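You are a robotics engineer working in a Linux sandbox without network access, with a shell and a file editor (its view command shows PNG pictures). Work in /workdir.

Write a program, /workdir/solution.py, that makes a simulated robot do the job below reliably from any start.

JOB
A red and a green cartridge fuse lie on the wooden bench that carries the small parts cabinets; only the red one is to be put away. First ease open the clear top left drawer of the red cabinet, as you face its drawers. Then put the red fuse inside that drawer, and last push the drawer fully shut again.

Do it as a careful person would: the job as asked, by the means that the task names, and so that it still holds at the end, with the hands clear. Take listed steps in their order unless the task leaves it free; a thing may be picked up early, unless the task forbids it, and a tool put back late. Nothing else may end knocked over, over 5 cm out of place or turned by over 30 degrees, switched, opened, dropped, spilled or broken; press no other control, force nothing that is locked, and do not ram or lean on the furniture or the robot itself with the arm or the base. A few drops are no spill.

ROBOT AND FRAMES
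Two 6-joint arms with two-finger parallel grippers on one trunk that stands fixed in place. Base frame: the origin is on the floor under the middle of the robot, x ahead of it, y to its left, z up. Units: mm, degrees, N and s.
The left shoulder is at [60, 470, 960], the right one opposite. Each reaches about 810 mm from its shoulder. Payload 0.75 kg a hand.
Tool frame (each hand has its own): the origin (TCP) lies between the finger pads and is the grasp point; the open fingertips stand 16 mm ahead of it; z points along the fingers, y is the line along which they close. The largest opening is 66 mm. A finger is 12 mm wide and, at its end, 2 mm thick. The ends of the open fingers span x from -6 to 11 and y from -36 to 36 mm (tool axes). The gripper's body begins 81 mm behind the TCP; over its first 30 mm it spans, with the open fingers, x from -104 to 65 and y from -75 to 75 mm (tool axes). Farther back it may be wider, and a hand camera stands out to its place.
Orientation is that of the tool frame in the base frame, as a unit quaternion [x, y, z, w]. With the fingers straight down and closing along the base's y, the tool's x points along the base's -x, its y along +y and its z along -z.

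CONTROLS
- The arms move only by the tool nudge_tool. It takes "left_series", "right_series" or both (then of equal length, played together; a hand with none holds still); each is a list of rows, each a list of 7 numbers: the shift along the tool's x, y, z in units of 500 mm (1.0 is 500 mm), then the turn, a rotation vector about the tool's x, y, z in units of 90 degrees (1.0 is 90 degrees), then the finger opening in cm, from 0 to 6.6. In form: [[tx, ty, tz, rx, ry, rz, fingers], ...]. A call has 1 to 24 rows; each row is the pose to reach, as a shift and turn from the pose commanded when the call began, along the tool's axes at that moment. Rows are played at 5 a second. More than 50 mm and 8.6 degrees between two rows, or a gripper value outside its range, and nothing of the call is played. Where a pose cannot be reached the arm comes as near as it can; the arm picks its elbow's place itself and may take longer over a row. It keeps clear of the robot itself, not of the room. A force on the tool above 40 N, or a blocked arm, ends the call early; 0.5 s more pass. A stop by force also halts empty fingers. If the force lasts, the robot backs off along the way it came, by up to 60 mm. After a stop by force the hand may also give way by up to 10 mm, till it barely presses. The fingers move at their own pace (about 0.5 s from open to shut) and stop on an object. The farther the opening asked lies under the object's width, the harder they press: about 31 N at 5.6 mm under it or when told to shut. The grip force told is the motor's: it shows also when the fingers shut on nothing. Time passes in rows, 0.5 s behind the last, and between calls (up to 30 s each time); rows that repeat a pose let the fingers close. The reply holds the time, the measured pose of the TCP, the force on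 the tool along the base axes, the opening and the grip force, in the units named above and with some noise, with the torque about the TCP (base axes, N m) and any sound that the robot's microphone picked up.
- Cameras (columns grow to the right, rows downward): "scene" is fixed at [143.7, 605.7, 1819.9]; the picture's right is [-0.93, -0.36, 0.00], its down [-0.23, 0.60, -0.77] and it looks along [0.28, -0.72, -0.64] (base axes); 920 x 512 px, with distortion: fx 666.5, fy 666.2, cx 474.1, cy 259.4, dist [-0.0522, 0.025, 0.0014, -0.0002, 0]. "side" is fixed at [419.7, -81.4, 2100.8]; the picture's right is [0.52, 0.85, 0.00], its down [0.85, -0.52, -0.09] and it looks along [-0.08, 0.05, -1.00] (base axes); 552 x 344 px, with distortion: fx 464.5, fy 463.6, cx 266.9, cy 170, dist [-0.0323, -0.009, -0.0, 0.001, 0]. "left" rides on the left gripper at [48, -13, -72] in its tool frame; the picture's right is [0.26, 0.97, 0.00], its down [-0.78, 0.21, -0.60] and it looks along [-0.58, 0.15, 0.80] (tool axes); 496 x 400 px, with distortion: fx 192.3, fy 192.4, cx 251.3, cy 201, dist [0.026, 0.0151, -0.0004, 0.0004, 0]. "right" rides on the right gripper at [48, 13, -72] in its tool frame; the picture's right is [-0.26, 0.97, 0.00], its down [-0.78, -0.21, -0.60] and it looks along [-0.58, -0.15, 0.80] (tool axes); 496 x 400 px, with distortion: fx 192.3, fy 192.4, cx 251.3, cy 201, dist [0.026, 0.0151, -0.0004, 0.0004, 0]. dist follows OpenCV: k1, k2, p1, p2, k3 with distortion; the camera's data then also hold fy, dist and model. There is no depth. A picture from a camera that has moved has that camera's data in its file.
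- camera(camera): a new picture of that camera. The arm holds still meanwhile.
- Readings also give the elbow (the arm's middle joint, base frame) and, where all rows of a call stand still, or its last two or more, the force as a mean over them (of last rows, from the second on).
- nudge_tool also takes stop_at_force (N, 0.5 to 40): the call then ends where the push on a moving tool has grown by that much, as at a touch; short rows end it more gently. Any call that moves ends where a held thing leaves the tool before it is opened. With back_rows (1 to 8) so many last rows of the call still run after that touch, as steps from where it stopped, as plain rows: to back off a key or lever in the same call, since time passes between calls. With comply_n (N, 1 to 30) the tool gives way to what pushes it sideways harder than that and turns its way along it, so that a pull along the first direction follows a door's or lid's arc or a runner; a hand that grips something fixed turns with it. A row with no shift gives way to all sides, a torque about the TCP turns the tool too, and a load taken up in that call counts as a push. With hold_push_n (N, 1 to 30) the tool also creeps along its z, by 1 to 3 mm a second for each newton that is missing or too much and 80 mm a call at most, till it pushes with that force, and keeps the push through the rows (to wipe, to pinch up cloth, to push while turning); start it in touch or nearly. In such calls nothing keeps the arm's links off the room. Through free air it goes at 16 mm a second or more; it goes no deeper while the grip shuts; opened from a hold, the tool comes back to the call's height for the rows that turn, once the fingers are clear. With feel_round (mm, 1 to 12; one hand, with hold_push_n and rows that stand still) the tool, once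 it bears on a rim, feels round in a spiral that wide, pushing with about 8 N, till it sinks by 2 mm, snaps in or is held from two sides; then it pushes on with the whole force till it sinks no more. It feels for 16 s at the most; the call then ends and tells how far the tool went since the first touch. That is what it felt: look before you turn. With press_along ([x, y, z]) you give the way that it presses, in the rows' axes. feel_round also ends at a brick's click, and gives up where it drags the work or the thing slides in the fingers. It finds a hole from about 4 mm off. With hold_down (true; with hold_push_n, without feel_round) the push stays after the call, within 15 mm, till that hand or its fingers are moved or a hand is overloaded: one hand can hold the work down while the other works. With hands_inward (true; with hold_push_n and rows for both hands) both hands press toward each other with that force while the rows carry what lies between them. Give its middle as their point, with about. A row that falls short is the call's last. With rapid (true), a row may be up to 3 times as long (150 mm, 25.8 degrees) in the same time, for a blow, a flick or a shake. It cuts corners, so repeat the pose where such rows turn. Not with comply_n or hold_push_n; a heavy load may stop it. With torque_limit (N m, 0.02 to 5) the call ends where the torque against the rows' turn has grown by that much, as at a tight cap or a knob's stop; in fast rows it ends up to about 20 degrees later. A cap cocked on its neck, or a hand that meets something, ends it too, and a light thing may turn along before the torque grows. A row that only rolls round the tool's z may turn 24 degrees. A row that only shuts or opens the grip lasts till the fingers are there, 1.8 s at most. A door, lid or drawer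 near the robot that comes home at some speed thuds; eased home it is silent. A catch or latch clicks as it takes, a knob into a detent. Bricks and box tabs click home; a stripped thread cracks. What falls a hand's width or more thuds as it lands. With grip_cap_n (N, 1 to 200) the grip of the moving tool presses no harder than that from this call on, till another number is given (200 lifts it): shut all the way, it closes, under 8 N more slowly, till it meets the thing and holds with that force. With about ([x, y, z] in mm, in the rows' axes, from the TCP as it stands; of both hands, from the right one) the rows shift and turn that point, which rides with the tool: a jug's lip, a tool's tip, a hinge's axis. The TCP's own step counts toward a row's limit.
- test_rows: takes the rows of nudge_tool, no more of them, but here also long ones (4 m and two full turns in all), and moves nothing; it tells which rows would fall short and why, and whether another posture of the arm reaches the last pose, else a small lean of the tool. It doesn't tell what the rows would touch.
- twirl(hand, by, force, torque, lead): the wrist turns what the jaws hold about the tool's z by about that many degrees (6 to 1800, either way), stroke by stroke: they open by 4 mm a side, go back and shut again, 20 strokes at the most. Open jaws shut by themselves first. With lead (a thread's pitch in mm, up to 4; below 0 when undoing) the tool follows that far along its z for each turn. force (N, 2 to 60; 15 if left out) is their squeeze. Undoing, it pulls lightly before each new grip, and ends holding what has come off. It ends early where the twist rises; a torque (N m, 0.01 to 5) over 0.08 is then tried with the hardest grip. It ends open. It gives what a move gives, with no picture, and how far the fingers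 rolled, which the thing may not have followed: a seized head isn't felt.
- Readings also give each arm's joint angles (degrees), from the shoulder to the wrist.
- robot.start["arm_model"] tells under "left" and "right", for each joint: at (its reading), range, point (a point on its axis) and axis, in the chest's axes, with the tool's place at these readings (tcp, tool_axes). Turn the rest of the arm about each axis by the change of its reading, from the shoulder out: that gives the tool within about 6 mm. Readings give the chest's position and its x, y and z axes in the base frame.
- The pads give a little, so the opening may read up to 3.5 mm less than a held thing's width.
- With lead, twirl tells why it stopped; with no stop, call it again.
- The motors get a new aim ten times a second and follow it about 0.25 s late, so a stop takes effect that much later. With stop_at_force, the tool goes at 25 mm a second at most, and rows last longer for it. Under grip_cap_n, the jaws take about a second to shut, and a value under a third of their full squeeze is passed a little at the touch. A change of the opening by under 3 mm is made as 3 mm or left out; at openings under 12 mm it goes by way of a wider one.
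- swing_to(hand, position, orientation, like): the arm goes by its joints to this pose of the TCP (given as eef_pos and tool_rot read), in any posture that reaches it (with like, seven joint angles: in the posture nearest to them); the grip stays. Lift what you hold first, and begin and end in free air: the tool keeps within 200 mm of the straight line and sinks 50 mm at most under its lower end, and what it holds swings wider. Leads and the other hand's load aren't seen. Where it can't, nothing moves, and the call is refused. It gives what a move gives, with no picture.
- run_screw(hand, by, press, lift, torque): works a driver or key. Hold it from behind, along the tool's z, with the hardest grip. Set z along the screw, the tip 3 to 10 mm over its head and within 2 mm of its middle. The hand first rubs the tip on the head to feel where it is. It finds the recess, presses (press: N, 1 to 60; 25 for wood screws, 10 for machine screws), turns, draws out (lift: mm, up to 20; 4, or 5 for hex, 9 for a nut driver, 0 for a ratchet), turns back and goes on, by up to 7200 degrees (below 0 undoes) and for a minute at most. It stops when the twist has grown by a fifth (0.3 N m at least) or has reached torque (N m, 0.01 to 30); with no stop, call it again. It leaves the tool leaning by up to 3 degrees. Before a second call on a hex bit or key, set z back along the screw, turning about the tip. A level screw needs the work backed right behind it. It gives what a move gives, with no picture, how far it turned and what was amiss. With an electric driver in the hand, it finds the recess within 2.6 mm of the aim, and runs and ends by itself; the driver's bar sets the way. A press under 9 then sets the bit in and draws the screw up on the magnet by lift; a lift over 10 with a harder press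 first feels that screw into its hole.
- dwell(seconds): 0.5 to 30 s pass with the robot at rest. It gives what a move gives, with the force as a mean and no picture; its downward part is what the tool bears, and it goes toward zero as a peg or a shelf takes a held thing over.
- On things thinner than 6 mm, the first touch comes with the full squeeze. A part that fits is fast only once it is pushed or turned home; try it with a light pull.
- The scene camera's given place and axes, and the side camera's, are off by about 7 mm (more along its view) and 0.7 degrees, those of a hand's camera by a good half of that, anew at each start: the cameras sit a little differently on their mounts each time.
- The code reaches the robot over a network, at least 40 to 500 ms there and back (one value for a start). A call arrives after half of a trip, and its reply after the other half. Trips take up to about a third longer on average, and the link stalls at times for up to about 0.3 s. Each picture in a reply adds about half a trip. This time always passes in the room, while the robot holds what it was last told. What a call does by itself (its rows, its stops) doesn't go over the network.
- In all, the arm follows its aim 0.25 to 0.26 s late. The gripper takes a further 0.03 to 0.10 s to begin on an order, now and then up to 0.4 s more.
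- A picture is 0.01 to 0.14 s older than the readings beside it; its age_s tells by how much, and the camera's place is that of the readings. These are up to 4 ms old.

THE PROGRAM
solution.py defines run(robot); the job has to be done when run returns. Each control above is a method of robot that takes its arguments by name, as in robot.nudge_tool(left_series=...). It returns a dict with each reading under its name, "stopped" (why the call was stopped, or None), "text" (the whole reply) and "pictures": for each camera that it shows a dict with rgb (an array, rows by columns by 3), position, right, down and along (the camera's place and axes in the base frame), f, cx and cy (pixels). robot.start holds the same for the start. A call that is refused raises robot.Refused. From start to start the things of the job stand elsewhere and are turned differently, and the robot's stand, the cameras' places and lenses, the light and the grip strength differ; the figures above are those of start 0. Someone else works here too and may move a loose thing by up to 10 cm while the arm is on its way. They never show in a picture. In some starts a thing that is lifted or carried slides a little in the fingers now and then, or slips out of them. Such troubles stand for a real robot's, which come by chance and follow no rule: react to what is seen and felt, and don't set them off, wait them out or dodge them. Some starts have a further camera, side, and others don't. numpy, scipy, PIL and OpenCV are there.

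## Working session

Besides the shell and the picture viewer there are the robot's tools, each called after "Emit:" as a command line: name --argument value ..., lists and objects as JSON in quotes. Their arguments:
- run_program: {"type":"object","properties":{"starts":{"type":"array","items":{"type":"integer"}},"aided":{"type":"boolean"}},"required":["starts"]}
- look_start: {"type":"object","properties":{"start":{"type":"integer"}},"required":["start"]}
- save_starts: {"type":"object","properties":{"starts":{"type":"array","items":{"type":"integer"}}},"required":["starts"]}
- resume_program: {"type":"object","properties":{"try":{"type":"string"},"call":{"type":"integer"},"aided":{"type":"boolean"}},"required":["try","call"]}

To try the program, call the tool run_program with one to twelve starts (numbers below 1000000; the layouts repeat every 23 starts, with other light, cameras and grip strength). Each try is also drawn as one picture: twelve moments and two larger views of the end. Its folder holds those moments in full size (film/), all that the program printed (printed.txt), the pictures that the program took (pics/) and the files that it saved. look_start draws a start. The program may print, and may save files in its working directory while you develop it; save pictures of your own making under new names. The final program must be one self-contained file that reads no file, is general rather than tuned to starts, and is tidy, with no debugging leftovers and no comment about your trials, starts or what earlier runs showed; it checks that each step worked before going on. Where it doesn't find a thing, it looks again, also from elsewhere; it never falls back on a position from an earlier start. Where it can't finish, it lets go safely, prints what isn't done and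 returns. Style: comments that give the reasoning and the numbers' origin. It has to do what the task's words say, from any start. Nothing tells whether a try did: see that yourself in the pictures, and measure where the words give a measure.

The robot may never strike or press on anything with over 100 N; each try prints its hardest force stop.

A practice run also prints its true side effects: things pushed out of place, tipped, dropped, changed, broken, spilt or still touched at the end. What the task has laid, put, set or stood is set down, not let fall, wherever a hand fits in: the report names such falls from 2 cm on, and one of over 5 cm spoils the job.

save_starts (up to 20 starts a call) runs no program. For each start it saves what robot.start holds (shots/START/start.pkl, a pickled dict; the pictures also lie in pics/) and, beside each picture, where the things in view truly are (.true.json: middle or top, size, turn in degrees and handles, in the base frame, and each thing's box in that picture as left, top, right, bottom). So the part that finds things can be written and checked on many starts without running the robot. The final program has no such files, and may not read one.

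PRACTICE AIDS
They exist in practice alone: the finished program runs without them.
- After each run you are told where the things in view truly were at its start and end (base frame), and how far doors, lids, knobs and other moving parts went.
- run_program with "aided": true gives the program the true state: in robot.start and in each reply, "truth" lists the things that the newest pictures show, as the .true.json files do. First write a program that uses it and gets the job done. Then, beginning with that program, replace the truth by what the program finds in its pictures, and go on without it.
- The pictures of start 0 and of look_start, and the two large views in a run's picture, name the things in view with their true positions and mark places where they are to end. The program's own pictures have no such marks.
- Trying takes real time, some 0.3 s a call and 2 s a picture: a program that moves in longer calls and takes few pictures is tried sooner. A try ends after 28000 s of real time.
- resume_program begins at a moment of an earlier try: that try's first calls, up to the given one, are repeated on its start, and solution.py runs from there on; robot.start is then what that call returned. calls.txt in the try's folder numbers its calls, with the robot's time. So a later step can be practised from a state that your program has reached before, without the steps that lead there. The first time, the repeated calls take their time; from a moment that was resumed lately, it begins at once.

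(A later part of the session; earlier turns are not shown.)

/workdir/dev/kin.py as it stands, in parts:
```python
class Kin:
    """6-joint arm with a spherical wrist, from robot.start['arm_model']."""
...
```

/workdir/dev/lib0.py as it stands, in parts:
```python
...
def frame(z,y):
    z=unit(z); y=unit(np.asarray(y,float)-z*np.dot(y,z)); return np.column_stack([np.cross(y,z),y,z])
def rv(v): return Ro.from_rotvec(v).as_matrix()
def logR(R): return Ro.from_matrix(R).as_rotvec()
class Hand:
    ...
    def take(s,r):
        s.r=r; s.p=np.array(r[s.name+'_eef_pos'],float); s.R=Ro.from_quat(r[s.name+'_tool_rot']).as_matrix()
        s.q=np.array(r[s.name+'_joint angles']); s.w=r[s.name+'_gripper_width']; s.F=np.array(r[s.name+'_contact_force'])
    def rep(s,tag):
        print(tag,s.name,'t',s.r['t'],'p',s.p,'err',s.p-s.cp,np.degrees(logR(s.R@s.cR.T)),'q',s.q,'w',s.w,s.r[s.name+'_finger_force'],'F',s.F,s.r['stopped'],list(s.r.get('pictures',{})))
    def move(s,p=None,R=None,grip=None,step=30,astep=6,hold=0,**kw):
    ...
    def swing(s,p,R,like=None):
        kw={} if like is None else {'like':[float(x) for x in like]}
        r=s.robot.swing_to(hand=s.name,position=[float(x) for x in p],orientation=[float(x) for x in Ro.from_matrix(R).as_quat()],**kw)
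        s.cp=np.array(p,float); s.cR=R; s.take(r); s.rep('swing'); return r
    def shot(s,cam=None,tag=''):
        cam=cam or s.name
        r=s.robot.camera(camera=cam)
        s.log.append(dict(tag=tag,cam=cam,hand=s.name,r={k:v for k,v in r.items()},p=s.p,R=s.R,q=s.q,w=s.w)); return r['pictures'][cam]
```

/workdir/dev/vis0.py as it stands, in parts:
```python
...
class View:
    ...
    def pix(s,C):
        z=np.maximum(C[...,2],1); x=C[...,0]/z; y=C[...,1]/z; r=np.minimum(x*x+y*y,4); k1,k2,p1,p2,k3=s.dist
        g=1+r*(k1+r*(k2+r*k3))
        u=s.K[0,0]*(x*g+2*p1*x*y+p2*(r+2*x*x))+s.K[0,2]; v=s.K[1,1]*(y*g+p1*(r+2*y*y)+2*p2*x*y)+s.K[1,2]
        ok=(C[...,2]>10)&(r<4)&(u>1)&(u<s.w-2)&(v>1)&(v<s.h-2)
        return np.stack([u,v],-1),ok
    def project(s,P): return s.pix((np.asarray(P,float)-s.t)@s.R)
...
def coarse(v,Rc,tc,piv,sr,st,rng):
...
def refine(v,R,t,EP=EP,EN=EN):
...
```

View /workdir/v/a.png

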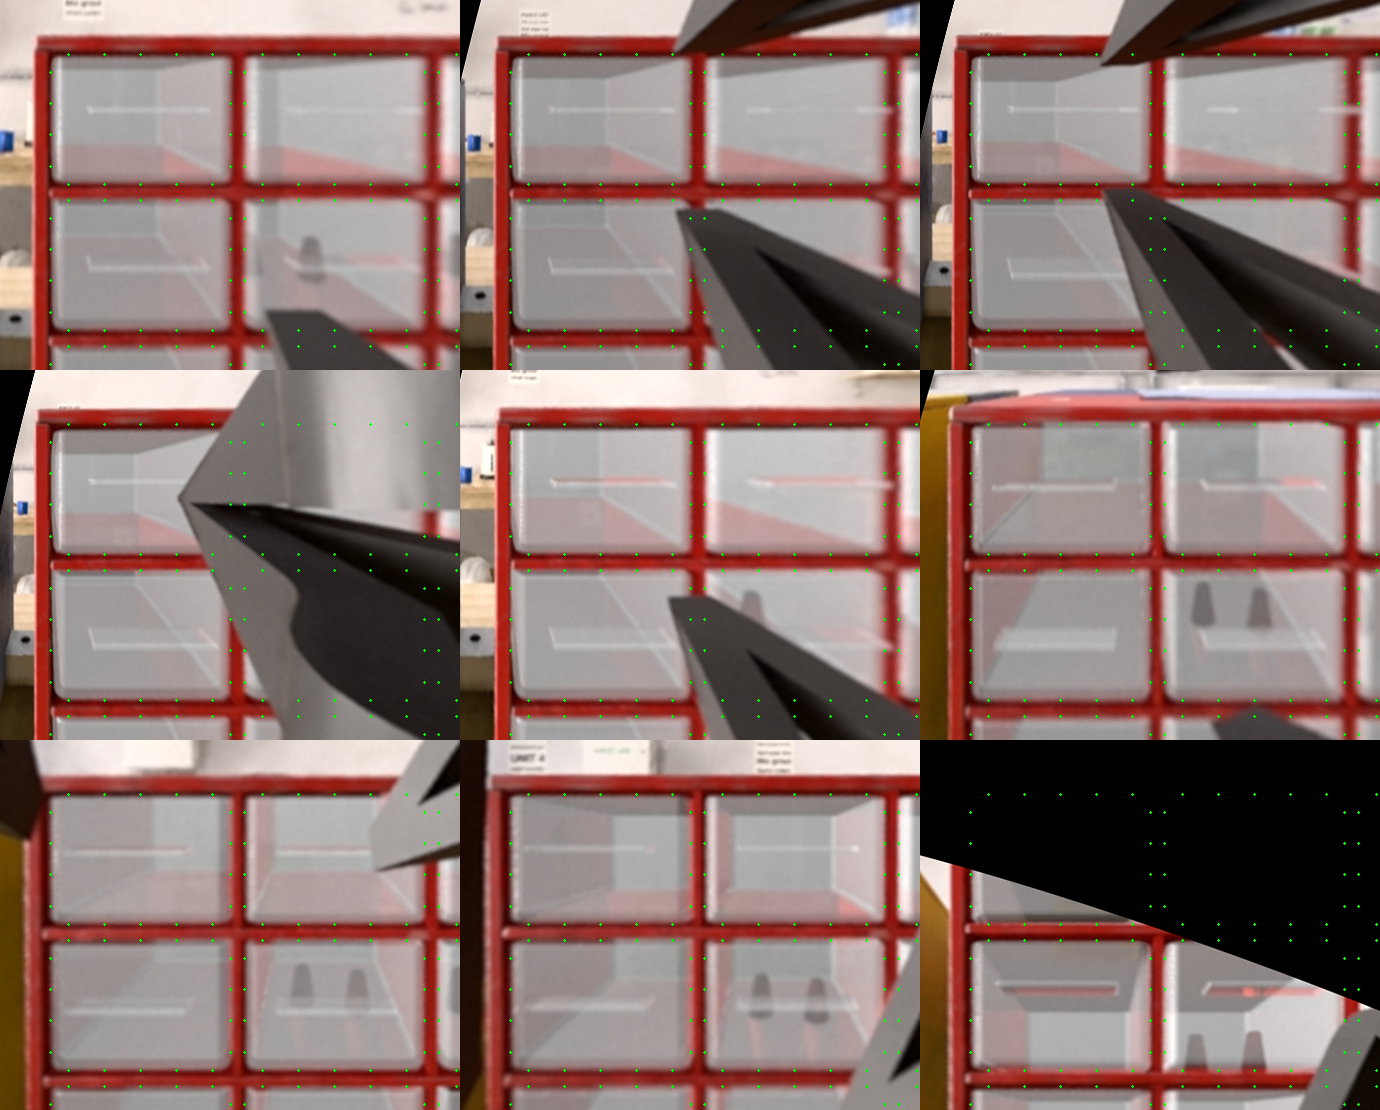

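```bash
cd /workdir/dev; cat > an3.py <<'E'
exec(open('lib0.py').read()); exec(open('vis0.py').read())
import json,glob
def truth(s):
    th=[]
    for f in glob.glob(f'../shots/{s}/pics/*.true.json'): th+=json.load(open(f))['things']
    return np.array([t for t in th if t['name']=='top left connector cabinet drawer'][0]['handles'][0]),[t for t in th if t['name']=='cartridge fuse'][0]
rng=np.random.default_rng(0); D=[]; tops=[]; sides=[]
for s in range(40):
    st=pickle.load(open(f'../shots/{s}/start.pkl','rb')); h,f=truth(s); O=h+[8,0,0]
    for c in ('scene',):
        v=View(st['pictures'][c])
        R,t,sc=coarse(v,v.R,v.t-O,v.t-O,np.radians(.6),6,rng)
        try: R,t,n,m,sd,ff,good=refine(v,R,t)
        except Exception as e: continue
        if n<120: continue
        # where the model origin lies according to the camera's given pose
        d=v.R@R.T@(-t)+v.t-O; 
        uv,ok=v.pix((np.array(f['centre'])-O-t)@R)
        D.append(d); 
        xs,ys=np.meshgrid(np.arange(-30,200,1.),np.arange(80,-380,-1.)); uv,ok=v.pix((np.stack([xs,ys,xs*0+37],-1)-t)@R)
        tops.append(cv2.remap(v.rgb[:,:,::-1],uv[...,0].astype('f4'),uv[...,1].astype('f4'),cv2.INTER_CUBIC))
        xs,ys=np.meshgrid(np.arange(-260,40,1.),np.arange(600,-480,-1.)); uv,ok=v.pix((np.stack([xs,ys,xs*0-263],-1)-t)@R)
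        sides.append(cv2.remap(v.rgb[:,:,::-1],uv[...,0].astype('f4'),uv[...,1].astype('f4'),cv2.INTER_CUBIC))
D=np.array(D); print(len(D),D.mean(0),np.median(D,0),D.std(0))
a=np.hstack(tops[:8]); b=np.hstack(sides[:6]); 
cv2.imwrite('../v/a.png',np.vstack([a[:,:1800],b[:,:1800]]))
E
python3 an3.py
```

```text
28 [ 7.4  1.7 -4.4] [ 6.5  4.2 -5.7] [10.9  7.8  8.8]
```

View /workdir/v/a.png

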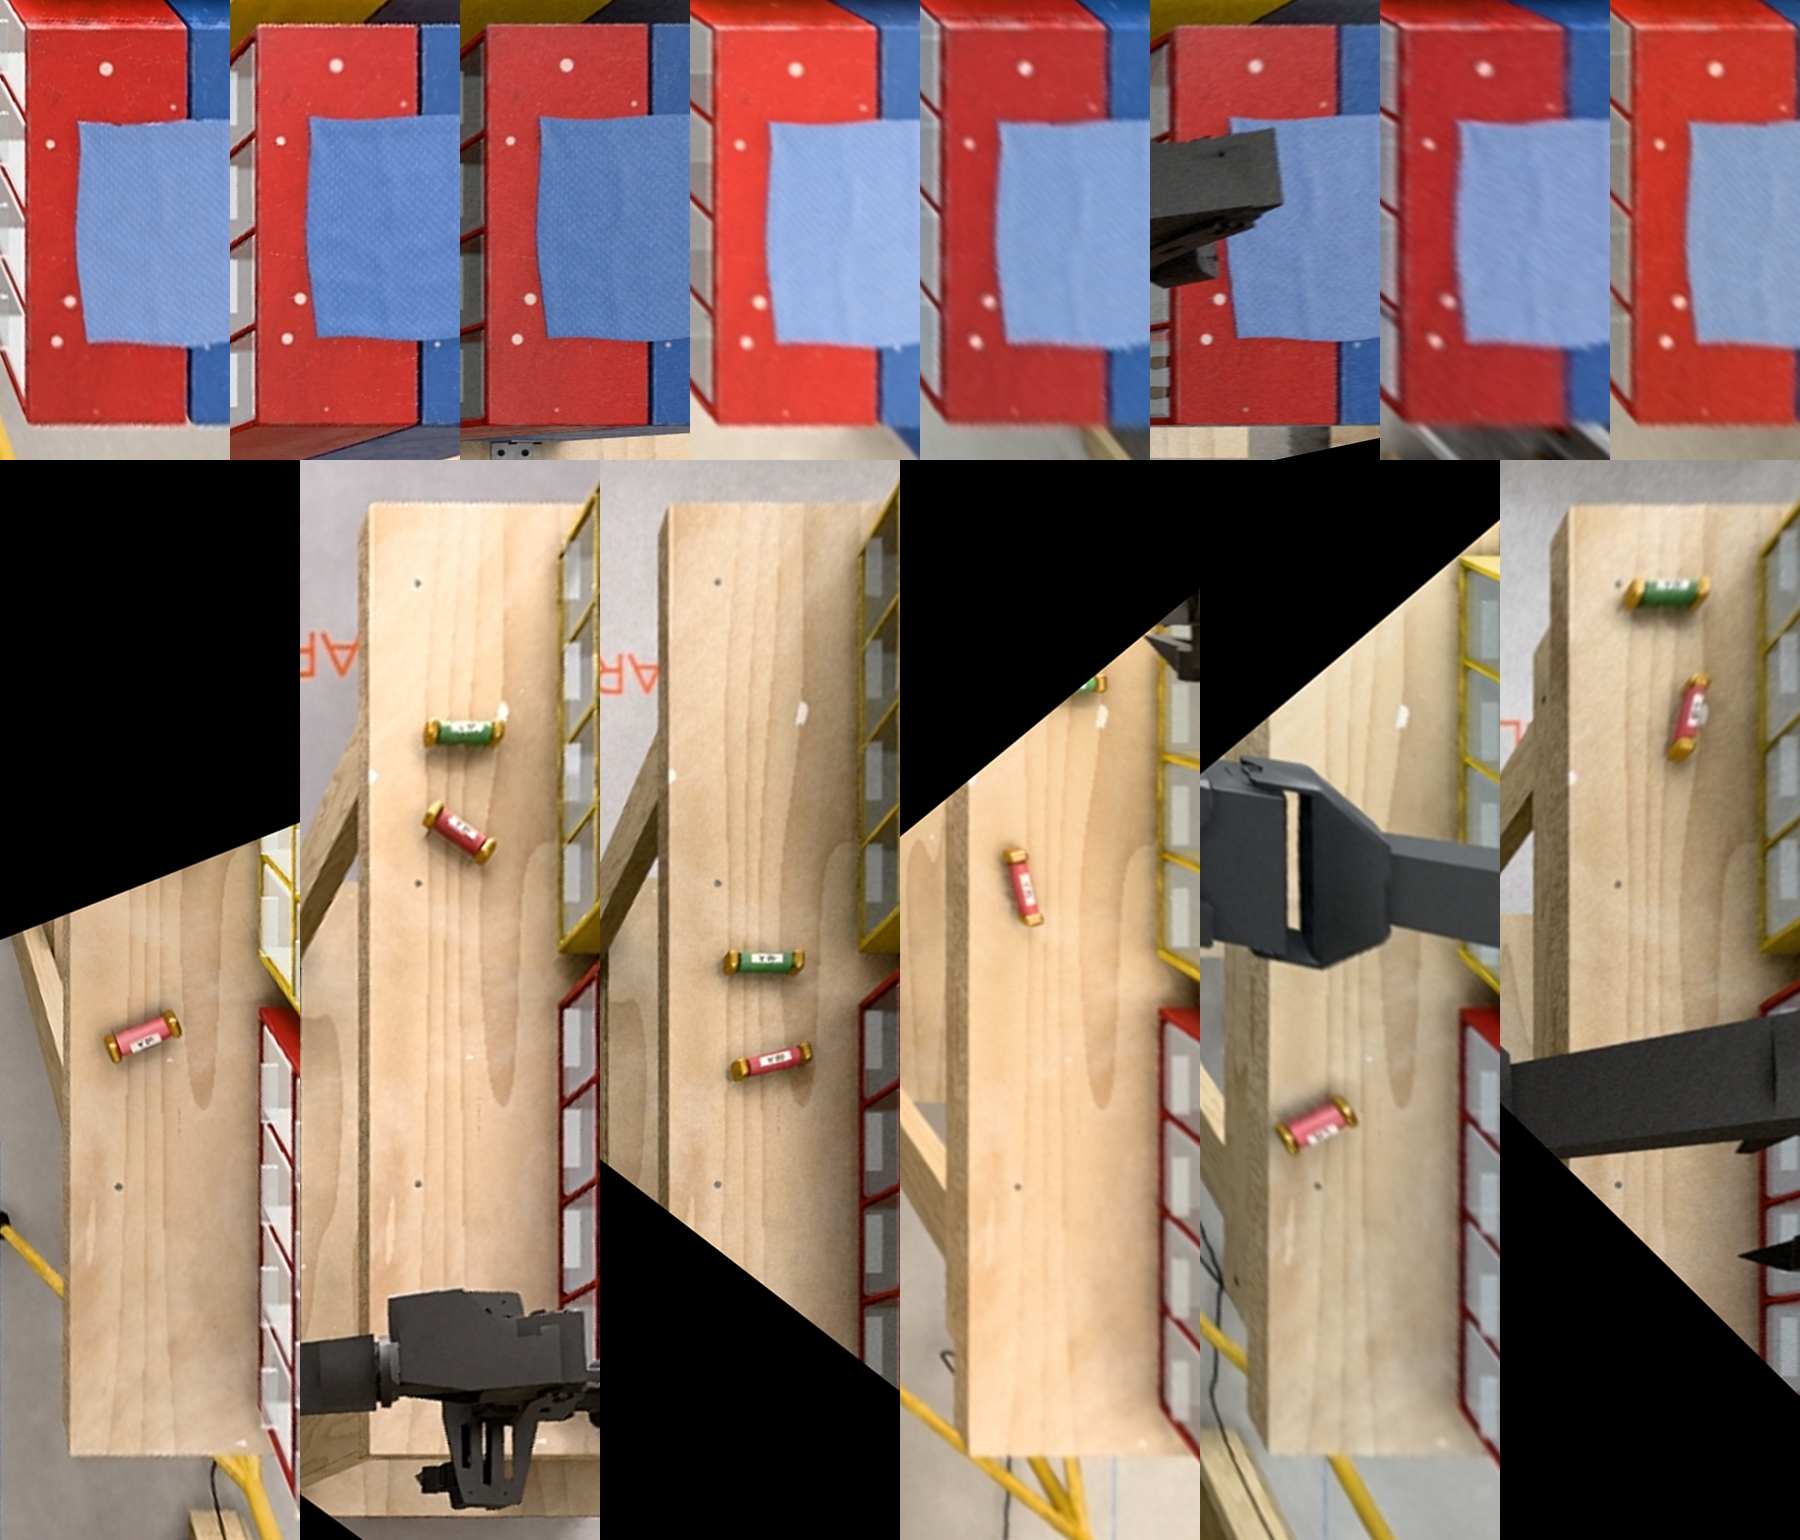

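```bash
cd /workdir/dev; cat > e2.py <<'E'
def settle(H,p,R,tol=1.5,n=6,**kw):
    p=np.array(p,float)
    for i in range(n):
        e=p-H.p; w=logR(R@H.R.T)
        if np.linalg.norm(e)<tol and np.linalg.norm(w)<0.015 and i: break
        H.move(H.cp+e,rv(w)@H.cR,**kw)
def run(robot):
    log=[]; rng=np.random.default_rng(0)
    L=Hand(robot,'left',log); sc=View(robot.start['pictures']['scene'])
    c=sc.t+430*sc.R[:,2]; zz=sc.R[:,0]*-1
    for y in (sc.R[:,2],sc.R[:,1]):
        R=frame(zz,y)
        try: L.swing(c+zz*90,R)
        except robot.Refused as e:
            print(e); R=frame(zz,-y); L.swing(c+zz*90,R)
        L.shot('scene','shape'); L.shot(tag='fing')
        L.move(grip=20); L.shot('scene','shape'); L.shot(tag='fing'); L.move(grip=43); L.shot(tag='fing'); L.move(grip=66)
    L.swing([300,470,1158],frame([0,0,-1],[0,1,0]))
    H=Hand(robot,'right',log); K=Kin(robot.start,'right')
    R=frame([1,0,0],[0,0,1])
    H.move([300,-300,1200])
    H.swing([400,-55,1123],R)
    data=[]
    def step(d,w=(0,0,0)):
        H.move(H.cp+d,rv(np.array(w,float))@H.cR); data.append((H.cp.copy(),H.cR.copy(),H.p,H.R,H.q,H.F))
    for ax in (2,0,1):
        for sg in (1,-1):
            for k in range(8): step(np.eye(3)[ax]*5*sg)
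            if ax==2:
                H.take(robot.dwell(seconds=3)); H.rep('dwell')
    O=np.array([540,-55,1123.])
    def fix():
        v=View(H.shot(tag='fit'))
        Rc,t,s=coarse(v,v.R,v.t-O,H.p-O,np.radians(3.5),8,rng); Rc,t,n,m,sd,f,good=refine(v,Rc,t)
        dR=Rc@v.R.T; dp=dR@(H.p-v.t)+t+O-H.p; print('FIX',n,np.degrees(logR(dR)),dp); return dR,dp
    settle(H,[450,-55,1123],R,grip=30); dR,dp=fix()
    settle(H,O+[-55,0,0]-dp,dR.T@R); dR,dp=fix()
    settle(H,O+[-35,0,0]-dp,dR.T@R); 
    settle(H,O+[-20,0,0]-dp,dR.T@R); fix()
    H.move(grip=0); fix()
    for k in range(6):
        H.move(H.cp+[-20,0,0],step=8)
        if k%2: fix()
    H.shot('scene')
    H.move(grip=30); fix(); H.move(H.cp+[-40,0,0]); fix()
    H.move([330,-110,1260],frame([1,.4,-1.2],[0,1,0]),grip=66);H.shot()
    H.move([400,-90,1200]);H.shot(); H.shot('scene'); H.shot('side')
    pickle.dump(log,open('log.pkl','wb')); pickle.dump(data,open('data.pkl','wb'))
E
cat lib0.py kin.py vis0.py e2.py > ../solution.py
```

```text
(no output)
```

Emit:
run_program --starts '[0]'

```text
start 0: the program crashed; ended at 1 s after 2 calls; force stops 0; side effects: none; picture: runs/005_start0/film.png
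truly, at the start (base frame, mm): top left connector cabinet drawer middle [613.0, -55.0, 1108.0], slid to 0.0 (shut 0.0, open 125.0); cartridge fuse middle [420.0, -23.0, 870.0], turned -157.0 degrees; top left terminal cabinet drawer middle [613.0, 395.0, 1108.0], slid to 0.0 (shut 0.0, open 125.0); wire nut middle [601.0, -363.0, 1103.0], turned 2.0 degrees; wire nut middle [603.0, -328.0, 1103.0], turned 3.0 degrees; top right connector cabinet drawer middle [613.0, -346.0, 1108.0], slid to 0.0 (shut 0.0, open 125.0); wire nut middle [597.0, -363.0, 1030.0], turned -4.0 degrees; second left terminal cabinet drawer middle [613.0, 395.0, 1035.0], slid to 0.0 (shut 0.0, open 125.0); second right connector cabinet drawer middle [613.0, -346.0, 1035.0], slid to 0.0 (shut 0.0, open 125.0); top second terminal cabinet drawer middle [613.0, 298.0, 1108.0], slid to 0.0 (shut 0.0, open 125.0); wire nut middle [610.0, -329.0, 1030.0], turned -5.0 degrees; third left terminal cabinet drawer middle [613.0, 395.0, 962.0], slid to 0.0 (shut 0.0, open 125.0); second second terminal cabinet drawer middle [613.0, 298.0, 1035.0], slid to 0.0 (shut 0.0, open 125.0); top third connector cabinet drawer middle [613.0, -249.0, 1108.0], slid to 0.0 (shut 0.0, open 125.0); third right connector cabinet drawer middle [613.0, -346.0, 962.0], slid to 0.0 (shut 0.0, open 125.0); second third connector cabinet drawer middle [613.0, -249.0, 1035.0], slid to 0.0 (shut 0.0, open 125.0)
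truly, at the end (base frame, mm): top left connector cabinet drawer middle [613.0, -55.0, 1108.0], slid to 0.0 (shut 0.0, open 125.0); cartridge fuse middle [420.0, -23.0, 870.0], turned -157.0 degrees; top left terminal cabinet drawer middle [613.0, 395.0, 1108.0], slid to 0.0 (shut 0.0, open 125.0); wire nut middle [601.0, -363.0, 1103.0], turned 2.0 degrees; wire nut middle [603.0, -328.0, 1103.0], turned 3.0 degrees; top right connector cabinet drawer middle [613.0, -346.0, 1108.0], slid to 0.0 (shut 0.0, open 125.0); wire nut middle [597.0, -363.0, 1030.0], turned -4.0 degrees; second left terminal cabinet drawer middle [613.0, 395.0, 1035.0], slid to 0.0 (shut 0.0, open 125.0); second right connector cabinet drawer middle [613.0, -346.0, 1035.0], slid to 0.0 (shut 0.0, open 125.0); top second terminal cabinet drawer middle [613.0, 298.0, 1108.0], slid to 0.0 (shut 0.0, open 125.0); wire nut middle [610.0, -329.0, 1030.0], turned -5.0 degrees; third left terminal cabinet drawer middle [613.0, 395.0, 962.0], slid to 0.0 (shut 0.0, open 125.0); second second terminal cabinet drawer middle [613.0, 298.0, 1035.0], slid to 0.0 (shut 0.0, open 125.0); top third connector cabinet drawer middle [613.0, -249.0, 1108.0], slid to 0.0 (shut 0.0, open 125.0); third right connector cabinet drawer middle [613.0, -346.0, 962.0], slid to 0.0 (shut 0.0, open 125.0); second third connector cabinet drawer middle [613.0, -249.0, 1035.0], slid to 0.0 (shut 0.0, open 125.0)
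truly, parts that move: top left connector cabinet drawer slides from 0 (shut) to 125 (open) mm: 0 at the start, 0 to 0 on the way, 0 at the end; top left terminal cabinet drawer slides from 0 (shut) to 125 (open) mm: 0 at the start, 0 to 0 on the way, 0 at the end; top right connector cabinet drawer slides from 0 (shut) to 125 (open) mm: 0 at the start, 0 to 0 on the way, 0 at the end; second left terminal cabinet drawer slides from 0 (shut) to 125 (open) mm: 0 at the start, 0 to 0 on the way, 0 at the end; second right connector cabinet drawer slides from 0 (shut) to 125 (open) mm: 0 at the start, 0 to 0 on the way, 0 at the end; top second terminal cabinet drawer slides from 0 (shut) to 125 (open) mm: 0 at the start, 0 to 0 on the way, 0 at the end; third left terminal cabinet drawer slides from 0 (shut) to 125 (open) mm: 0 at the start, 0 to 0 on the way, 0 at the end; second second terminal cabinet drawer slides from 0 (shut) to 125 (open) mm: 0 at the start, 0 to 0 on the way, 0 at the end
it found no way there; nothing moved
Traceback (most recent call last):
  File "solution.py", line 135, in run
    try: L.swing(c+zz*90,R)
         ~~~~~~~^^^^^^^^^^^
  File "solution.py", line 34, in swing
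    r=s.robot.swing_to(hand=s.name,position=[float(x) for x in p],orientation=[float(x) for x in Ro.from_matrix(R).as_quat()],**kw)
Refused: it found no way there; nothing moved

During handling of the above exception, another exception occurred:

Traceback (most recent call last):
  File "solution.py", line 137, in run
    print(e); R=frame(zz,-y); L.swing(c+zz*90,R)
                              ~~~~~~~^^^^^^^^^^^
  File "solution.py", line 34, in swing
    r=s.robot.swing_to(hand=s.name,position=[float(x) for x in p],orientation=[float(x) for x in Ro.from_matrix(R).as_quat()],**kw)
Refused: it found no way there; nothing moved
```

```bash
cd /workdir/dev; sed -i 's/zz=sc.R\[:,0\]\*-1/zz=sc.R[:,1]*-1/; s/for y in (sc.R\[:,2\],sc.R\[:,1\]):/for y in (sc.R[:,2],-sc.R[:,0]):/' e2.py; cat lib0.py kin.py vis0.py e2.py > ../solution.py
```

```text
(no output)
```

Emit:
run_program --starts '[0]'

```text
start 0: the program ran to its end; ended at 122 s after 115 calls; force stops 0; side effects: none; picture: runs/006_start0/film.png
truly, at the start (base frame, mm): top left connector cabinet drawer middle [613.0, -55.0, 1108.0], slid to 0.0 (shut 0.0, open 125.0); cartridge fuse middle [420.0, -23.0, 870.0], turned -157.0 degrees; top left terminal cabinet drawer middle [613.0, 395.0, 1108.0], slid to 0.0 (shut 0.0, open 125.0); wire nut middle [601.0, -363.0, 1103.0], turned 2.0 degrees; wire nut middle [603.0, -328.0, 1103.0], turned 3.0 degrees; top right connector cabinet drawer middle [613.0, -346.0, 1108.0], slid to 0.0 (shut 0.0, open 125.0); wire nut middle [597.0, -363.0, 1030.0], turned -4.0 degrees; second left terminal cabinet drawer middle [613.0, 395.0, 1035.0], slid to 0.0 (shut 0.0, open 125.0); second right connector cabinet drawer middle [613.0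, -346.0, 1035.0], slid to 0.0 (shut 0.0, open 125.0); top second terminal cabinet drawer middle [613.0, 298.0, 1108.0], slid to 0.0 (shut 0.0, open 125.0); wire nut middle [610.0, -329.0, 1030.0], turned -5.0 degrees; third left terminal cabinet drawer middle [613.0, 395.0, 962.0], slid to 0.0 (shut 0.0, open 125.0); second second terminal cabinet drawer middle [613.0, 298.0, 1035.0], slid to 0.0 (shut 0.0, open 125.0); top third connector cabinet drawer middle [613.0, -249.0, 1108.0], slid to 0.0 (shut 0.0, open 125.0); third right connector cabinet drawer middle [613.0, -346.0, 962.0], slid to 0.0 (shut 0.0, open 125.0); second third connector cabinet drawer middle [613.0, -249.0, 1035.0], slid to 0.0 (shut 0.0, open 125.0)
truly, at the end (base frame, mm): top left connector cabinet drawer middle [502.0, -55.0, 1108.0], slid to 111.1 (shut 0.0, open 125.0); cartridge fuse middle [420.0, -23.0, 870.0], turned -157.0 degrees; top left connector cabinet drawer inside top [503.0, -55.0, 1091.0], turned -90.0 degrees; top second connector cabinet drawer middle [613.0, -152.0, 1108.0], slid to 0.0 (shut 0.0, open 125.0); wire nut middle [606.0, -135.0, 1030.0], turned -1.0 degrees; second left connector cabinet drawer middle [613.0, -55.0, 1035.0], slid to 0.0 (shut 0.0, open 125.0); wire nut middle [597.0, -169.0, 1030.0], turned -4.0 degrees; second second connector cabinet drawer middle [613.0, -152.0, 1035.0], slid to 0.0 (shut 0.0, open 125.0); top third connector cabinet drawer middle [613.0, -249.0, 1108.0], slid to 0.0 (shut 0.0, open 125.0); wire nut middle [600.0, -232.0, 1030.0], turned 2.0 degrees; top right terminal cabinet drawer middle [613.0, 104.0, 1108.0], slid to 0.0 (shut 0.0, open 125.0); second third connector cabinet drawer middle [613.0, -249.0, 1035.0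], slid to 0.0 (shut 0.0, open 125.0); wire nut middle [605.0, -265.0, 1030.0], turned 6.0 degrees; top left terminal cabinet drawer middle [613.0, 395.0, 1108.0], slid to 0.0 (shut 0.0, open 125.0); third left connector cabinet drawer middle [613.0, -55.0, 962.0], slid to 0.0 (shut 0.0, open 125.0); third second connector cabinet drawer middle [613.0, -152.0, 962.0], slid to 0.0 (shut 0.0, open 125.0)
truly, parts that move: top left connector cabinet drawer slides from 0 (shut) to 125 (open) mm: 0 at the start, 0 to 111.1 on the way, 111.1 at the end; top left terminal cabinet drawer slides from 0 (shut) to 125 (open) mm: 0 at the start, 0 to 0 on the way, 0 at the end; top right connector cabinet drawer slides from 0 (shut) to 125 (open) mm: 0 at the start, 0 to 0 on the way, 0 at the end; second left terminal cabinet drawer slides from 0 (shut) to 125 (open) mm: 0 at the start, 0 to 0 on the way, 0 at the end; second right connector cabinet drawer slides from 0 (shut) to 125 (open) mm: 0 at the start, 0 to 0 on the way, 0 at the end; top second terminal cabinet drawer slides from 0 (shut) to 125 (open) mm: 0 at the start, 0 to 0 on the way, 0 at the end; third left terminal cabinet drawer slides from 0 (shut) to 125 (open) mm: 0 at the start, 0 to 0 on the way, 0 at the end; second second terminal cabinet drawer slides from 0 (shut) to 125 (open) mm: 0 at the start, 0 to 0 on the way, 0 at the end
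 t 98.8 p [ 526.8  -51.2 1120.3] err [-2.2 -0.8 -8.2] [-0.6  0.7  0.1] q [ 57.2  29.8   0.   72.5  83.9 -56.7  14.7] w 30.0 0.2 F [-12.1 -16.6  -2.9] None []
move right t 99.8 p [ 531.3  -50.  1121. ] err [-2.3 -0.1 -8.9] [-0.7  0.8  0.2] q [ 56.9  30.5   0.   71.2  84.2 -56.2  14. ] w 30.0 0.0 F [-13.1 -16.8  -3.4] None []
FIX 88 [-1.2 -1.8 -1.1] [-11.   -4.3   0.8]
move right t 101.4 p [ 532.5  -49.8 1117.9] err [ -1.1   0.1 -12. ] [-0.6  1.1  0.1] q [ 56.8  30.8   0.   71.1  84.5 -56.1  14. ] w 2.6 31.0 F [-12.9 -14.9   0.5] None []
FIX 49 [-1.2 -1.6 -1.3] [-10.4  -4.7   0.6]
move right t 103.1 p [ 520.5  -49.9 1117.8] err [  6.9  -0.  -12.1] [-1.   0.5 -0.3] q [ 58.   29.7   0.   73.4  83.6 -58.   15.1] w 2.6 30.8 F [13.2 15.3  5.7] None []
move right t 104.5 p [ 501.1  -50.  1117.7] err [  7.5  -0.1 -12.2] [-1.1  0.5 -0.5] q [ 60.   27.7   0.   76.7  83.5 -60.1  16.3] w 2.6 30.7 F [11.6 13.6  4.9] None []
FIX 57 [-1.5 -1.1 -1.5] [-7.2 -3.4 -0.8]
move right t 106.3 p [ 480.7  -50.  1117.5] err [  7.1  -0.1 -12.4] [-1.1  0.5 -0.5] q [ 62.2  25.9   0.   79.8  83.5 -62.5  17.4] w 2.6 30.8 F [11.4 14.2  4.1] None []
move right t 107.6 p [ 462.   -50.2 1117.2] err [  8.4  -0.3 -12.7] [-1.2  0.5 -0.6] q [ 64.3  24.4   0.   82.3  83.7 -64.7  18.2] w 2.6 30.8 F [10.5 13.4  4.6] None []
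FIX 82 [-0.8 -1.8 -0.9] [-11.3  -4.6   1.7]
move right t 109.4 p [ 442.1  -50.  1117.2] err [  8.5  -0.1 -12.7] [-1.2  0.5 -0.6] q [ 66.5  22.8   0.   84.8  84.  -66.9  18.9] w 2.6 31.1 F [ 9.6 12.9  3.1] None []
move right t 110.7 p [ 421.9  -50.1 1117. ] err [  8.3  -0.2 -12.9] [-1.3  0.6 -0.7] q [ 68.9  21.5   0.   87.   84.5 -69.3  19.5] w 2.6 31.2 F [ 9.8 13.9  4. ] None []
FIX 94 [-0.7 -1.9 -0.9] [-11.9  -3.9   2. ]
move right t 112.7 p [ 417.1  -46.8 1116.1] err [  3.5   3.1 -13.8] [-1.2  0.7 -0.2] q [ 69.5  21.4   0.   87.1  84.8 -69.4  19.5] w 29.5 0.0 F [4.1 5.8 1.4] None []
FIX 117 [-0.8 -1.9 -0.8] [-12.3  -3.8   2.2]
move right t 114.3 p [ 377.   -42.7 1109.3] err [  3.4   7.2 -20.6] [-2.2  0.8 -0.2] q [ 74.6  20.2   0.   90.3  86.  -74.2  20.2] w 29.5 0.0 F [ 5.1 18.7 -1. ] None []
FIX 146 [-0.6 -2.  -0.7] [-12.4  -4.4   1.9]
move right t 118.8 p [ 329.8 -108.6 1254.1] err [-0.2  1.4 -5.9] [-0.3  0.2  0.3] q [  64.8    4.9    0.    55.2  153.1  -87.3 -127.6] w 65.5 0.0 F [ -7.9 -14.5 -16.8] None []
move right t 120.7 p [ 398.7  -88.5 1198.7] err [-1.3  1.5 -1.3] [0.1 0.2 0.2] q [  57.    10.7    0.    59.1  156.8  -75.4 -129.6] w 65.5 0.1 F [-0.1  3.4  8. ] None []
```

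```bash
cd /workdir; python3 - <<'E'
import cv2,numpy as np,pickle
exec(open('dev/lib0.py').read()); exec(open('dev/vis0.py').read())
L=pickle.load(open('runs/006_start0/log.pkl','rb'))
out=[]
for k,l in enumerate([l for l in L if l['tag']=='shape']):
    v=View(l['r']['pictures']['scene'])
    a,z=np.meshgrid(np.arange(-130,110,.5),np.arange(40,-260,-.5))
    P=np.stack([a,a*0,z] if k<2 else [a*0,a,z],-1)@l['R'].T+l['p']
    uv,ok=v.project(P); im=cv2.remap(v.rgb[:,:,::-1],uv[...,0].astype('f4'),uv[...,1].astype('f4'),cv2.INTER_CUBIC)
    im=(255*(im/255.)**.6).astype(np.uint8); g=im.copy()
    for x in range(-120,110,20): cv2.line(g,((x+130)*2,0),((x+130)*2,600),(0,0,255) if x==0 else (0,255,255),1); cv2.putText(im,str(x),((x+130)*2-10,12),0,.35,(0,0,255))
    for x in range(-240,40,20): cv2.line(g,(0,(40-x)*2),(480,(40-x)*2),(0,0,255) if x==0 else (0,255,255),1); cv2.putText(im,str(x),(0,(40-x)*2),0,.35,(0,0,255))
    out.append(cv2.addWeighted(im,.75,g,.25,0))
ims=[l['r']['pictures']['right']['rgb'][:,:,::-1] for l in L if l['cam']=='right']
ims=[cv2.resize(ims[i],(480,387)) for i in (2,3,6,7,8,9,10)]
sc=[l['r']['pictures']['scene']['rgb'][:,:,::-1] for l in L if l['cam']=='scene'][-2]
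ims.append(cv2.resize(sc[220:381,340:540],(480,387),interpolation=cv2.INTER_CUBIC))
cv2.imwrite('v/a.png',np.vstack([np.hstack(out),np.hstack(ims[:4]),np.hstack(ims[4:])]))
E
grep -n -E "^(move|dwell|swing) right|FIX" runs/006_start0/printed.txt | cut -d' ' -f1,4- | sed 's/ q \[.*\] w/ w/; s/None \[\]//' | head -70 | cut -c1-120
```

```text
10:move 23.4 p [ 299.7 -303.3 1198.3] err [-0.3 -3.3 -1.7] [-0.2  0.  -0.1] w 66.0 0.0 F [ -9.   -7.8 -14.9] 
11:swing 28.1 p [ 401.4  -54.6 1121.6] err [ 1.4  0.4 -1.4] [0.4 0.4 0.2] w 66.0 0.0 F [2.  2.4 5.3] 
12:move 29.0 p [ 401.4  -54.8 1120.8] err [ 1.4  0.2 -7.2] [-0.2  0.6  0.1] w 66.0 0.0 F [-2.  -7.1  1.3] 
13:move 29.9 p [ 401.   -54.8 1119.6] err [  1.    0.2 -13.4] [-1.4  0.9  0. ] w 66.0 0.1 F [ -2.2 -11.1  -4.5] 
14:move 30.8 p [ 401.4  -54.  1122.6] err [  1.4   1.  -15.4] [-1.5  0.9 -0.1] w 66.0 0.1 F [ -3.8 -10.4  -4.5] 
15:move 31.8 p [ 401.5  -53.5 1124.5] err [  1.5   1.5 -18.5] [-1.9  1.  -0.1] w 66.0 0.0 F [-2.3 -7.4 -5.9] 
16:move 32.7 p [ 402.   -52.5 1128. ] err [  2.    2.5 -20. ] [-2.   1.  -0.2] w 66.0 0.1 F [-2.6 -6.4 -6.6] 
17:move 33.6 p [ 402.   -51.5 1131.5] err [  2.    3.5 -21.5] [-2.2  1.  -0.2] w 66.0 0.1 F [-1.3 -5.1 -6.9] 
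18:move 34.5 p [ 402.4  -50.7 1134.9] err [  2.4   4.3 -23.1] [-2.3  1.1 -0.2] w 66.0 0.1 F [-2.1 -3.9 -6.7] 
19:move 35.5 p [ 402.9  -49.3 1138.7] err [  2.9   5.7 -24.3] [-2.5  1.2 -0.2] w 66.0 0.1 F [-1.5 -2.8 -7.4] 
20:dwell 39.2 p [ 402.7  -49.2 1140.6] err [  2.7   5.8 -22.4] [-2.2  1.   0. ] w 66.0 0.2 F [ 0.6  2.9 -4.9] 
21:move 40.1 p [ 402.7  -49.2 1140.9] err [  2.7   5.8 -17.1] [-1.7  1.  -0. ] w 66.0 0.1 F [ 4.7 13.   0.9] 
22:move 41.1 p [ 402.4  -50.1 1137.7] err [  2.4   4.9 -15.3] [-1.3  1.1 -0.1] w 66.0 0.0 F [ 5.1 14.3  2.3] 
23:move 42.0 p [ 402.2  -50.6 1136.4] err [  2.2   4.4 -11.6] [-1.  1.  0.] w 66.0 0.0 F [ 4.7 10.3  2.9] 
24:move 43.0 p [ 401.9  -51.2 1133. ] err [  1.9   3.8 -10. ] [-0.9  1.   0.1] w 66.0 0.1 F [3.5 8.2 3.2] 
25:move 43.9 p [ 401.6  -51.7 1131.3] err [ 1.6  3.3 -6.7] [-0.3  0.9  0.1] w 66.0 0.0 F [2.3 5.7 4.6] 
26:move 44.8 p [ 401.1  -53.  1127.5] err [ 1.1  2.  -5.5] [-0.2  0.8  0.1] w 66.0 0.0 F [2.6 5.1 4.6] 
27:move 45.8 p [ 401.   -53.3 1124.5] err [ 1.   1.7 -3.5] [-0.1  0.7  0.2] w 66.0 0.0 F [1.8 3.4 5.7] 
28:move 46.8 p [ 400.8  -53.9 1119.9] err [ 0.8  1.1 -3.1] [-0.1  0.7  0.2] w 66.0 0.0 F [1.8 3.2 5.4] 
29:dwell 50.6 p [ 400.7  -54.1 1118.3] err [ 0.7  0.9 -4.7] [-0.2  0.7  0.1] w 66.0 0.1 F [1.3 1.1 5.1] 
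30:move 51.5 p [ 402.9  -54.9 1117.4] err [-2.1  0.1 -5.6] [-0.2  0.7 -0. ] w 66.0 0.1 F [-3.9 -7.4  1.8] 
31:move 52.4 p [ 408.4  -55.8 1115.1] err [-1.6 -0.8 -7.9] [-0.7  0.8 -0.1] w 66.0 0.0 F [ -5.8 -13.   -0.7] 
32:move 53.4 p [ 413.3  -56.7 1113.6] err [-1.7 -1.7 -9.4] [-0.8  0.9 -0.1] w 66.0 0.1 F [ -7.8 -14.8  -1.8] 
33:move 54.3 p [ 418.5  -56.4 1114.1] err [-1.5 -1.4 -8.9] [-0.7  0.9 -0. ] w 66.0 0.1 F [ -7.6 -16.4  -2.3] 
34:move 55.2 p [ 422.8  -56.1 1113.4] err [-2.2 -1.1 -9.6] [-0.6  0.9 -0.1] w 66.0 0.1 F [ -7.6 -16.3  -2.1] 
35:move 56.2 p [ 428.3  -55.9 1113.6] err [-1.7 -0.9 -9.4] [-0.6  0.9 -0.1] w 66.0 0.0 F [ -8.3 -16.5  -1.8] 
36:move 57.1 p [ 432.8  -55.8 1113.5] err [-2.2 -0.8 -9.5] [-0.6  1.   0. ] w 66.0 0.1 F [ -7.6 -16.5  -2.1] 
37:move 58.0 p [ 437.7  -55.8 1114.1] err [-2.3 -0.8 -8.9] [-0.5  1.  -0.1] w 66.0 0.1 F [ -8.3 -16.2  -1. ] 
38:move 59.0 p [ 435.8  -54.6 1114.7] err [ 0.8  0.4 -8.3] [-0.6  0.9  0.1] w 66.0 0.1 F [ -3.9 -12.1  -0.4] 
39:move 59.9 p [ 432.1  -52.8 1115.1] err [ 2.1  2.2 -7.9] [-0.6  0.7  0.1] w 66.0 0.0 F [2.5 2.8 3.3] 
40:move 60.8 p [ 428.4  -52.9 1111.3] err [  3.4   2.1 -11.7] [-0.9  0.8  0.1] w 66.0 0.0 F [4.6 8.5 2. ] 
41:move 61.8 p [ 422.7  -51.8 1108.3] err [  2.7   3.2 -14.7] [-1.3  0.9  0.1] w 66.0 0.2 F [ 6.3 12.4  0.2] 
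42:move 62.7 p [ 418.2  -50.5 1107.6] err [  3.2   4.5 -15.4] [-1.4  1.   0.1] w 66.0 0.0 F [ 5.8 14.1  0.2] 
43:move 63.6 p [ 413.5  -50.2 1104. ] err [  3.5   4.8 -19. ] [-1.9  1.1  0.1] w 66.0 0.1 F [ 8.  16.2 -1.5] 
44:move 64.5 p [ 408.8  -49.7 1101.6] err [  3.8   5.3 -21.4] [-2.1  1.1  0.1] w 66.0 0.1 F [ 7.  16.8 -1.7] 
45:move 65.5 p [ 403.4  -49.  1100.9] err [  3.4   6.  -22.1] [-2.2  1.1  0.2] w 66.0 0.0 F [ 8.8 17.7 -2.3] 
46:move 66.4 p [ 402.   -47.8 1103.1] err [  2.    2.2 -19.9] [-2.   1.1  0.1] w 66.0 0.1 F [-0.5 -6.9 -6.3] 
47:move 67.3 p [ 402.   -44.9 1112. ] err [  2.    0.1 -11. ] [-1.1  0.8  0.1] w 66.0 0.0 F [ -3.9 -13.2  -2.9] 
48:move 68.3 p [ 401.5  -42.1 1114.9] err [ 1.5 -2.1 -8.1] [-0.7  0.8  0.1] w 66.0 0.1 F [ -2.7 -17.   -1.5] 
49:move 69.2 p [ 401.4  -37.2 1114.8] err [ 1.4 -2.2 -8.2] [-0.7  0.8  0.1] w 66.0 0.0 F [ -4.4 -16.8  -1.7] 
50:move 70.2 p [ 401.3  -31.6 1115.6] err [ 1.3 -1.6 -7.4] [-0.7  0.8  0.1] w 66.0 0.1 F [ -4.3 -17.6  -2.3] 
51:move 71.1 p [ 401.4  -26.9 1115. ] err [ 1.4 -1.9 -8. ] [-0.7  0.8  0.1] w 66.0 0.0 F [ -3.4 -17.6  -2.5] 
52:move 72.0 p [ 400.4  -21.7 1115.7] err [ 0.4 -1.7 -7.3] [-0.7  0.8  0.1] w 66.0 0.2 F [ -4.1 -19.1  -2. ] 
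53:move 73.0 p [ 401.5  -16.6 1115.2] err [ 1.5 -1.6 -7.8] [-0.7  0.6  0.1] w 66.0 0.0 F [ -4.2 -18.6  -2.1] 
54:move 73.9 p [ 400.9  -16.4 1111.7] err [  0.9   3.6 -11.3] [-0.9  0.8  0.1] w 66.0 0.1 F [ 2.3 10.2  2.9] 
55:move 74.8 p [ 400.6  -19.2 1103. ] err [  0.6   5.8 -20. ] [-1.7  1.1  0.1] w 66.0 0.1 F [ 3.7 16.4  0. ] 
56:move 75.8 p [ 401.   -23.  1097.7] err [  1.    7.  -25.3] [-2.3  1.4  0. ] w 66.0 0.0 F [ 5.2 21.  -1.6] 
57:move 76.7 p [ 401.5  -28.2 1098.1] err [  1.5   6.8 -24.9] [-2.2  1.3 -0.1] w 66.0 0.1 F [ 4.6 20.5 -1.9] 
58:move 77.6 p [ 401.   -32.8 1098.6] err [  1.    7.2 -24.4] [-2.2  1.3 -0.1] w 66.0 0.0 F [ 4.8 20.1 -1.1] 
59:move 78.6 p [ 400.8  -38.4 1098.5] err [  0.8   6.6 -24.5] [-2.2  1.3 -0.1] w 66.0 0.1 F [ 5.3 19.9 -1.8] 
60:move 79.5 p [ 401.8  -43.  1098.5] err [  1.8   7.  -24.5] [-2.2  1.3 -0.1] w 66.0 0.1 F [ 4.2 19.  -2.3] 
61:move 80.5 p [ 401.3  -48.  1100.4] err [  1.3   7.  -22.6] [-2.1  1.3 -0.2] w 66.0 0.1 F [ 4.7 18.8 -2.3] 
62:move 81.6 p [ 449.3  -58.4 1124.9] err [  0.6   3.6 -20.7] [-1.9  1.6 -0.4] w 30.0 0.0 F [-3.9 -6.8 -5.8] 
63:move 82.6 p [ 450.3  -56.6 1127.9] err [  0.9   2.  -15.8] [-1.5  1.5 -0.2] w 30.0 0.0 F [ -6.  -10.1  -3.7] 
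64:move 83.5 p [ 450.2  -56.1 1129.4] err [ 1.1  0.9 -9.4] [-1.   1.2  0. ] w 30.0 0.0 F [ -5.9 -13.2  -1.2] 
65:move 84.5 p [ 450.8  -55.9 1124.8] err [ 1.9  0.  -7.6] [-0.6  0.9 -0.2] w 30.0 0.0 F [ -5.9 -15.7  -1.9] 
66:move 85.4 p [ 450.2  -54.8 1124.4] err [ 2.1  0.2 -6.2] [-0.5  0.5 -0.2] w 30.0 0.0 F [-2.1 -2.4  0.9] 
67:FIX -2.  -0.7] [-13.2  -3.7   2.8]
68:move 87.0 p [ 493.7  -50.2 1118.2] err [-2.4  1.3 -8.2] [-0.6  0.7  0.1] w 30.0 0.1 F [ -9.6 -15.9  -2.4] 
69:move 88.0 p [ 498.3  -49.8 1119.2] err [-2.3  2.9 -9.3] [-0.6  0.8  0.2] w 30.0 0.0 F [-10.  -17.   -2.2] 
70:move 88.9 p [ 498.8  -50.2 1119.3] err [ -1.7   4.  -10.2] [-0.5  0.8  0.1] w 30.0 0.1 F [-2.7 -3.7  0.5] 
71:move 89.9 p [ 499.5  -50.9 1119. ] err [ -0.4   4.5 -11.5] [-0.7  0.8  0. ] w 30.0 0.1 F [4.  9.8 3. ] 
72:move 90.8 p [ 499.3  -51.2 1117.1] err [  0.6   4.6 -14.6] [-0.9  0.9 -0.1] w 30.0 0.0 F [ 5.8 10.3  2.9] 
73:move 91.8 p [ 499.3  -51.3 1116.8] err [  1.7   4.6 -18.1] [-1.3  1.1 -0.1] w 30.0 0.1 F [ 1.6  4.3 -1. ] 
74:FIX -1.7 -0.9] [-11.3  -4.4   1.3]
75:move 93.2 p [ 513.   -54.8 1128.9] err [ -1.6   0.5 -10.9] [-0.8  1.1 -0.1] w 30.0 0.0 F [-10.6 -14.5  -2.7] 
76:move 94.2 p [ 516.9  -50.9 1123.2] err [-1.   0.2 -9.4] [-0.5  1.  -0.1] w 30.0 0.0 F [-11.6 -17.1  -2.6] 
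77:move 95.1 p [ 517.4  -50.7 1123.4] err [ 0.   0.1 -7.7] [-0.1  0.9 -0.1] w 30.0 0.0 F [ -6.7 -12.8   1.1] 
78:move 96.0 p [ 517.4  -50.7 1123.4] err [ 1.1  0.1 -6. ] [-0.2  0.8  0. ] w 30.0 0.1 F [-1.7 -4.8  2.3] 
79:move 97.0 p [ 517.4  -50.7 1122.9] err [ 2.1 -0.  -4.9] [-0.3  0.6  0.1] w 30.0 0.0 F [3.3 3.6 5.1] 
```

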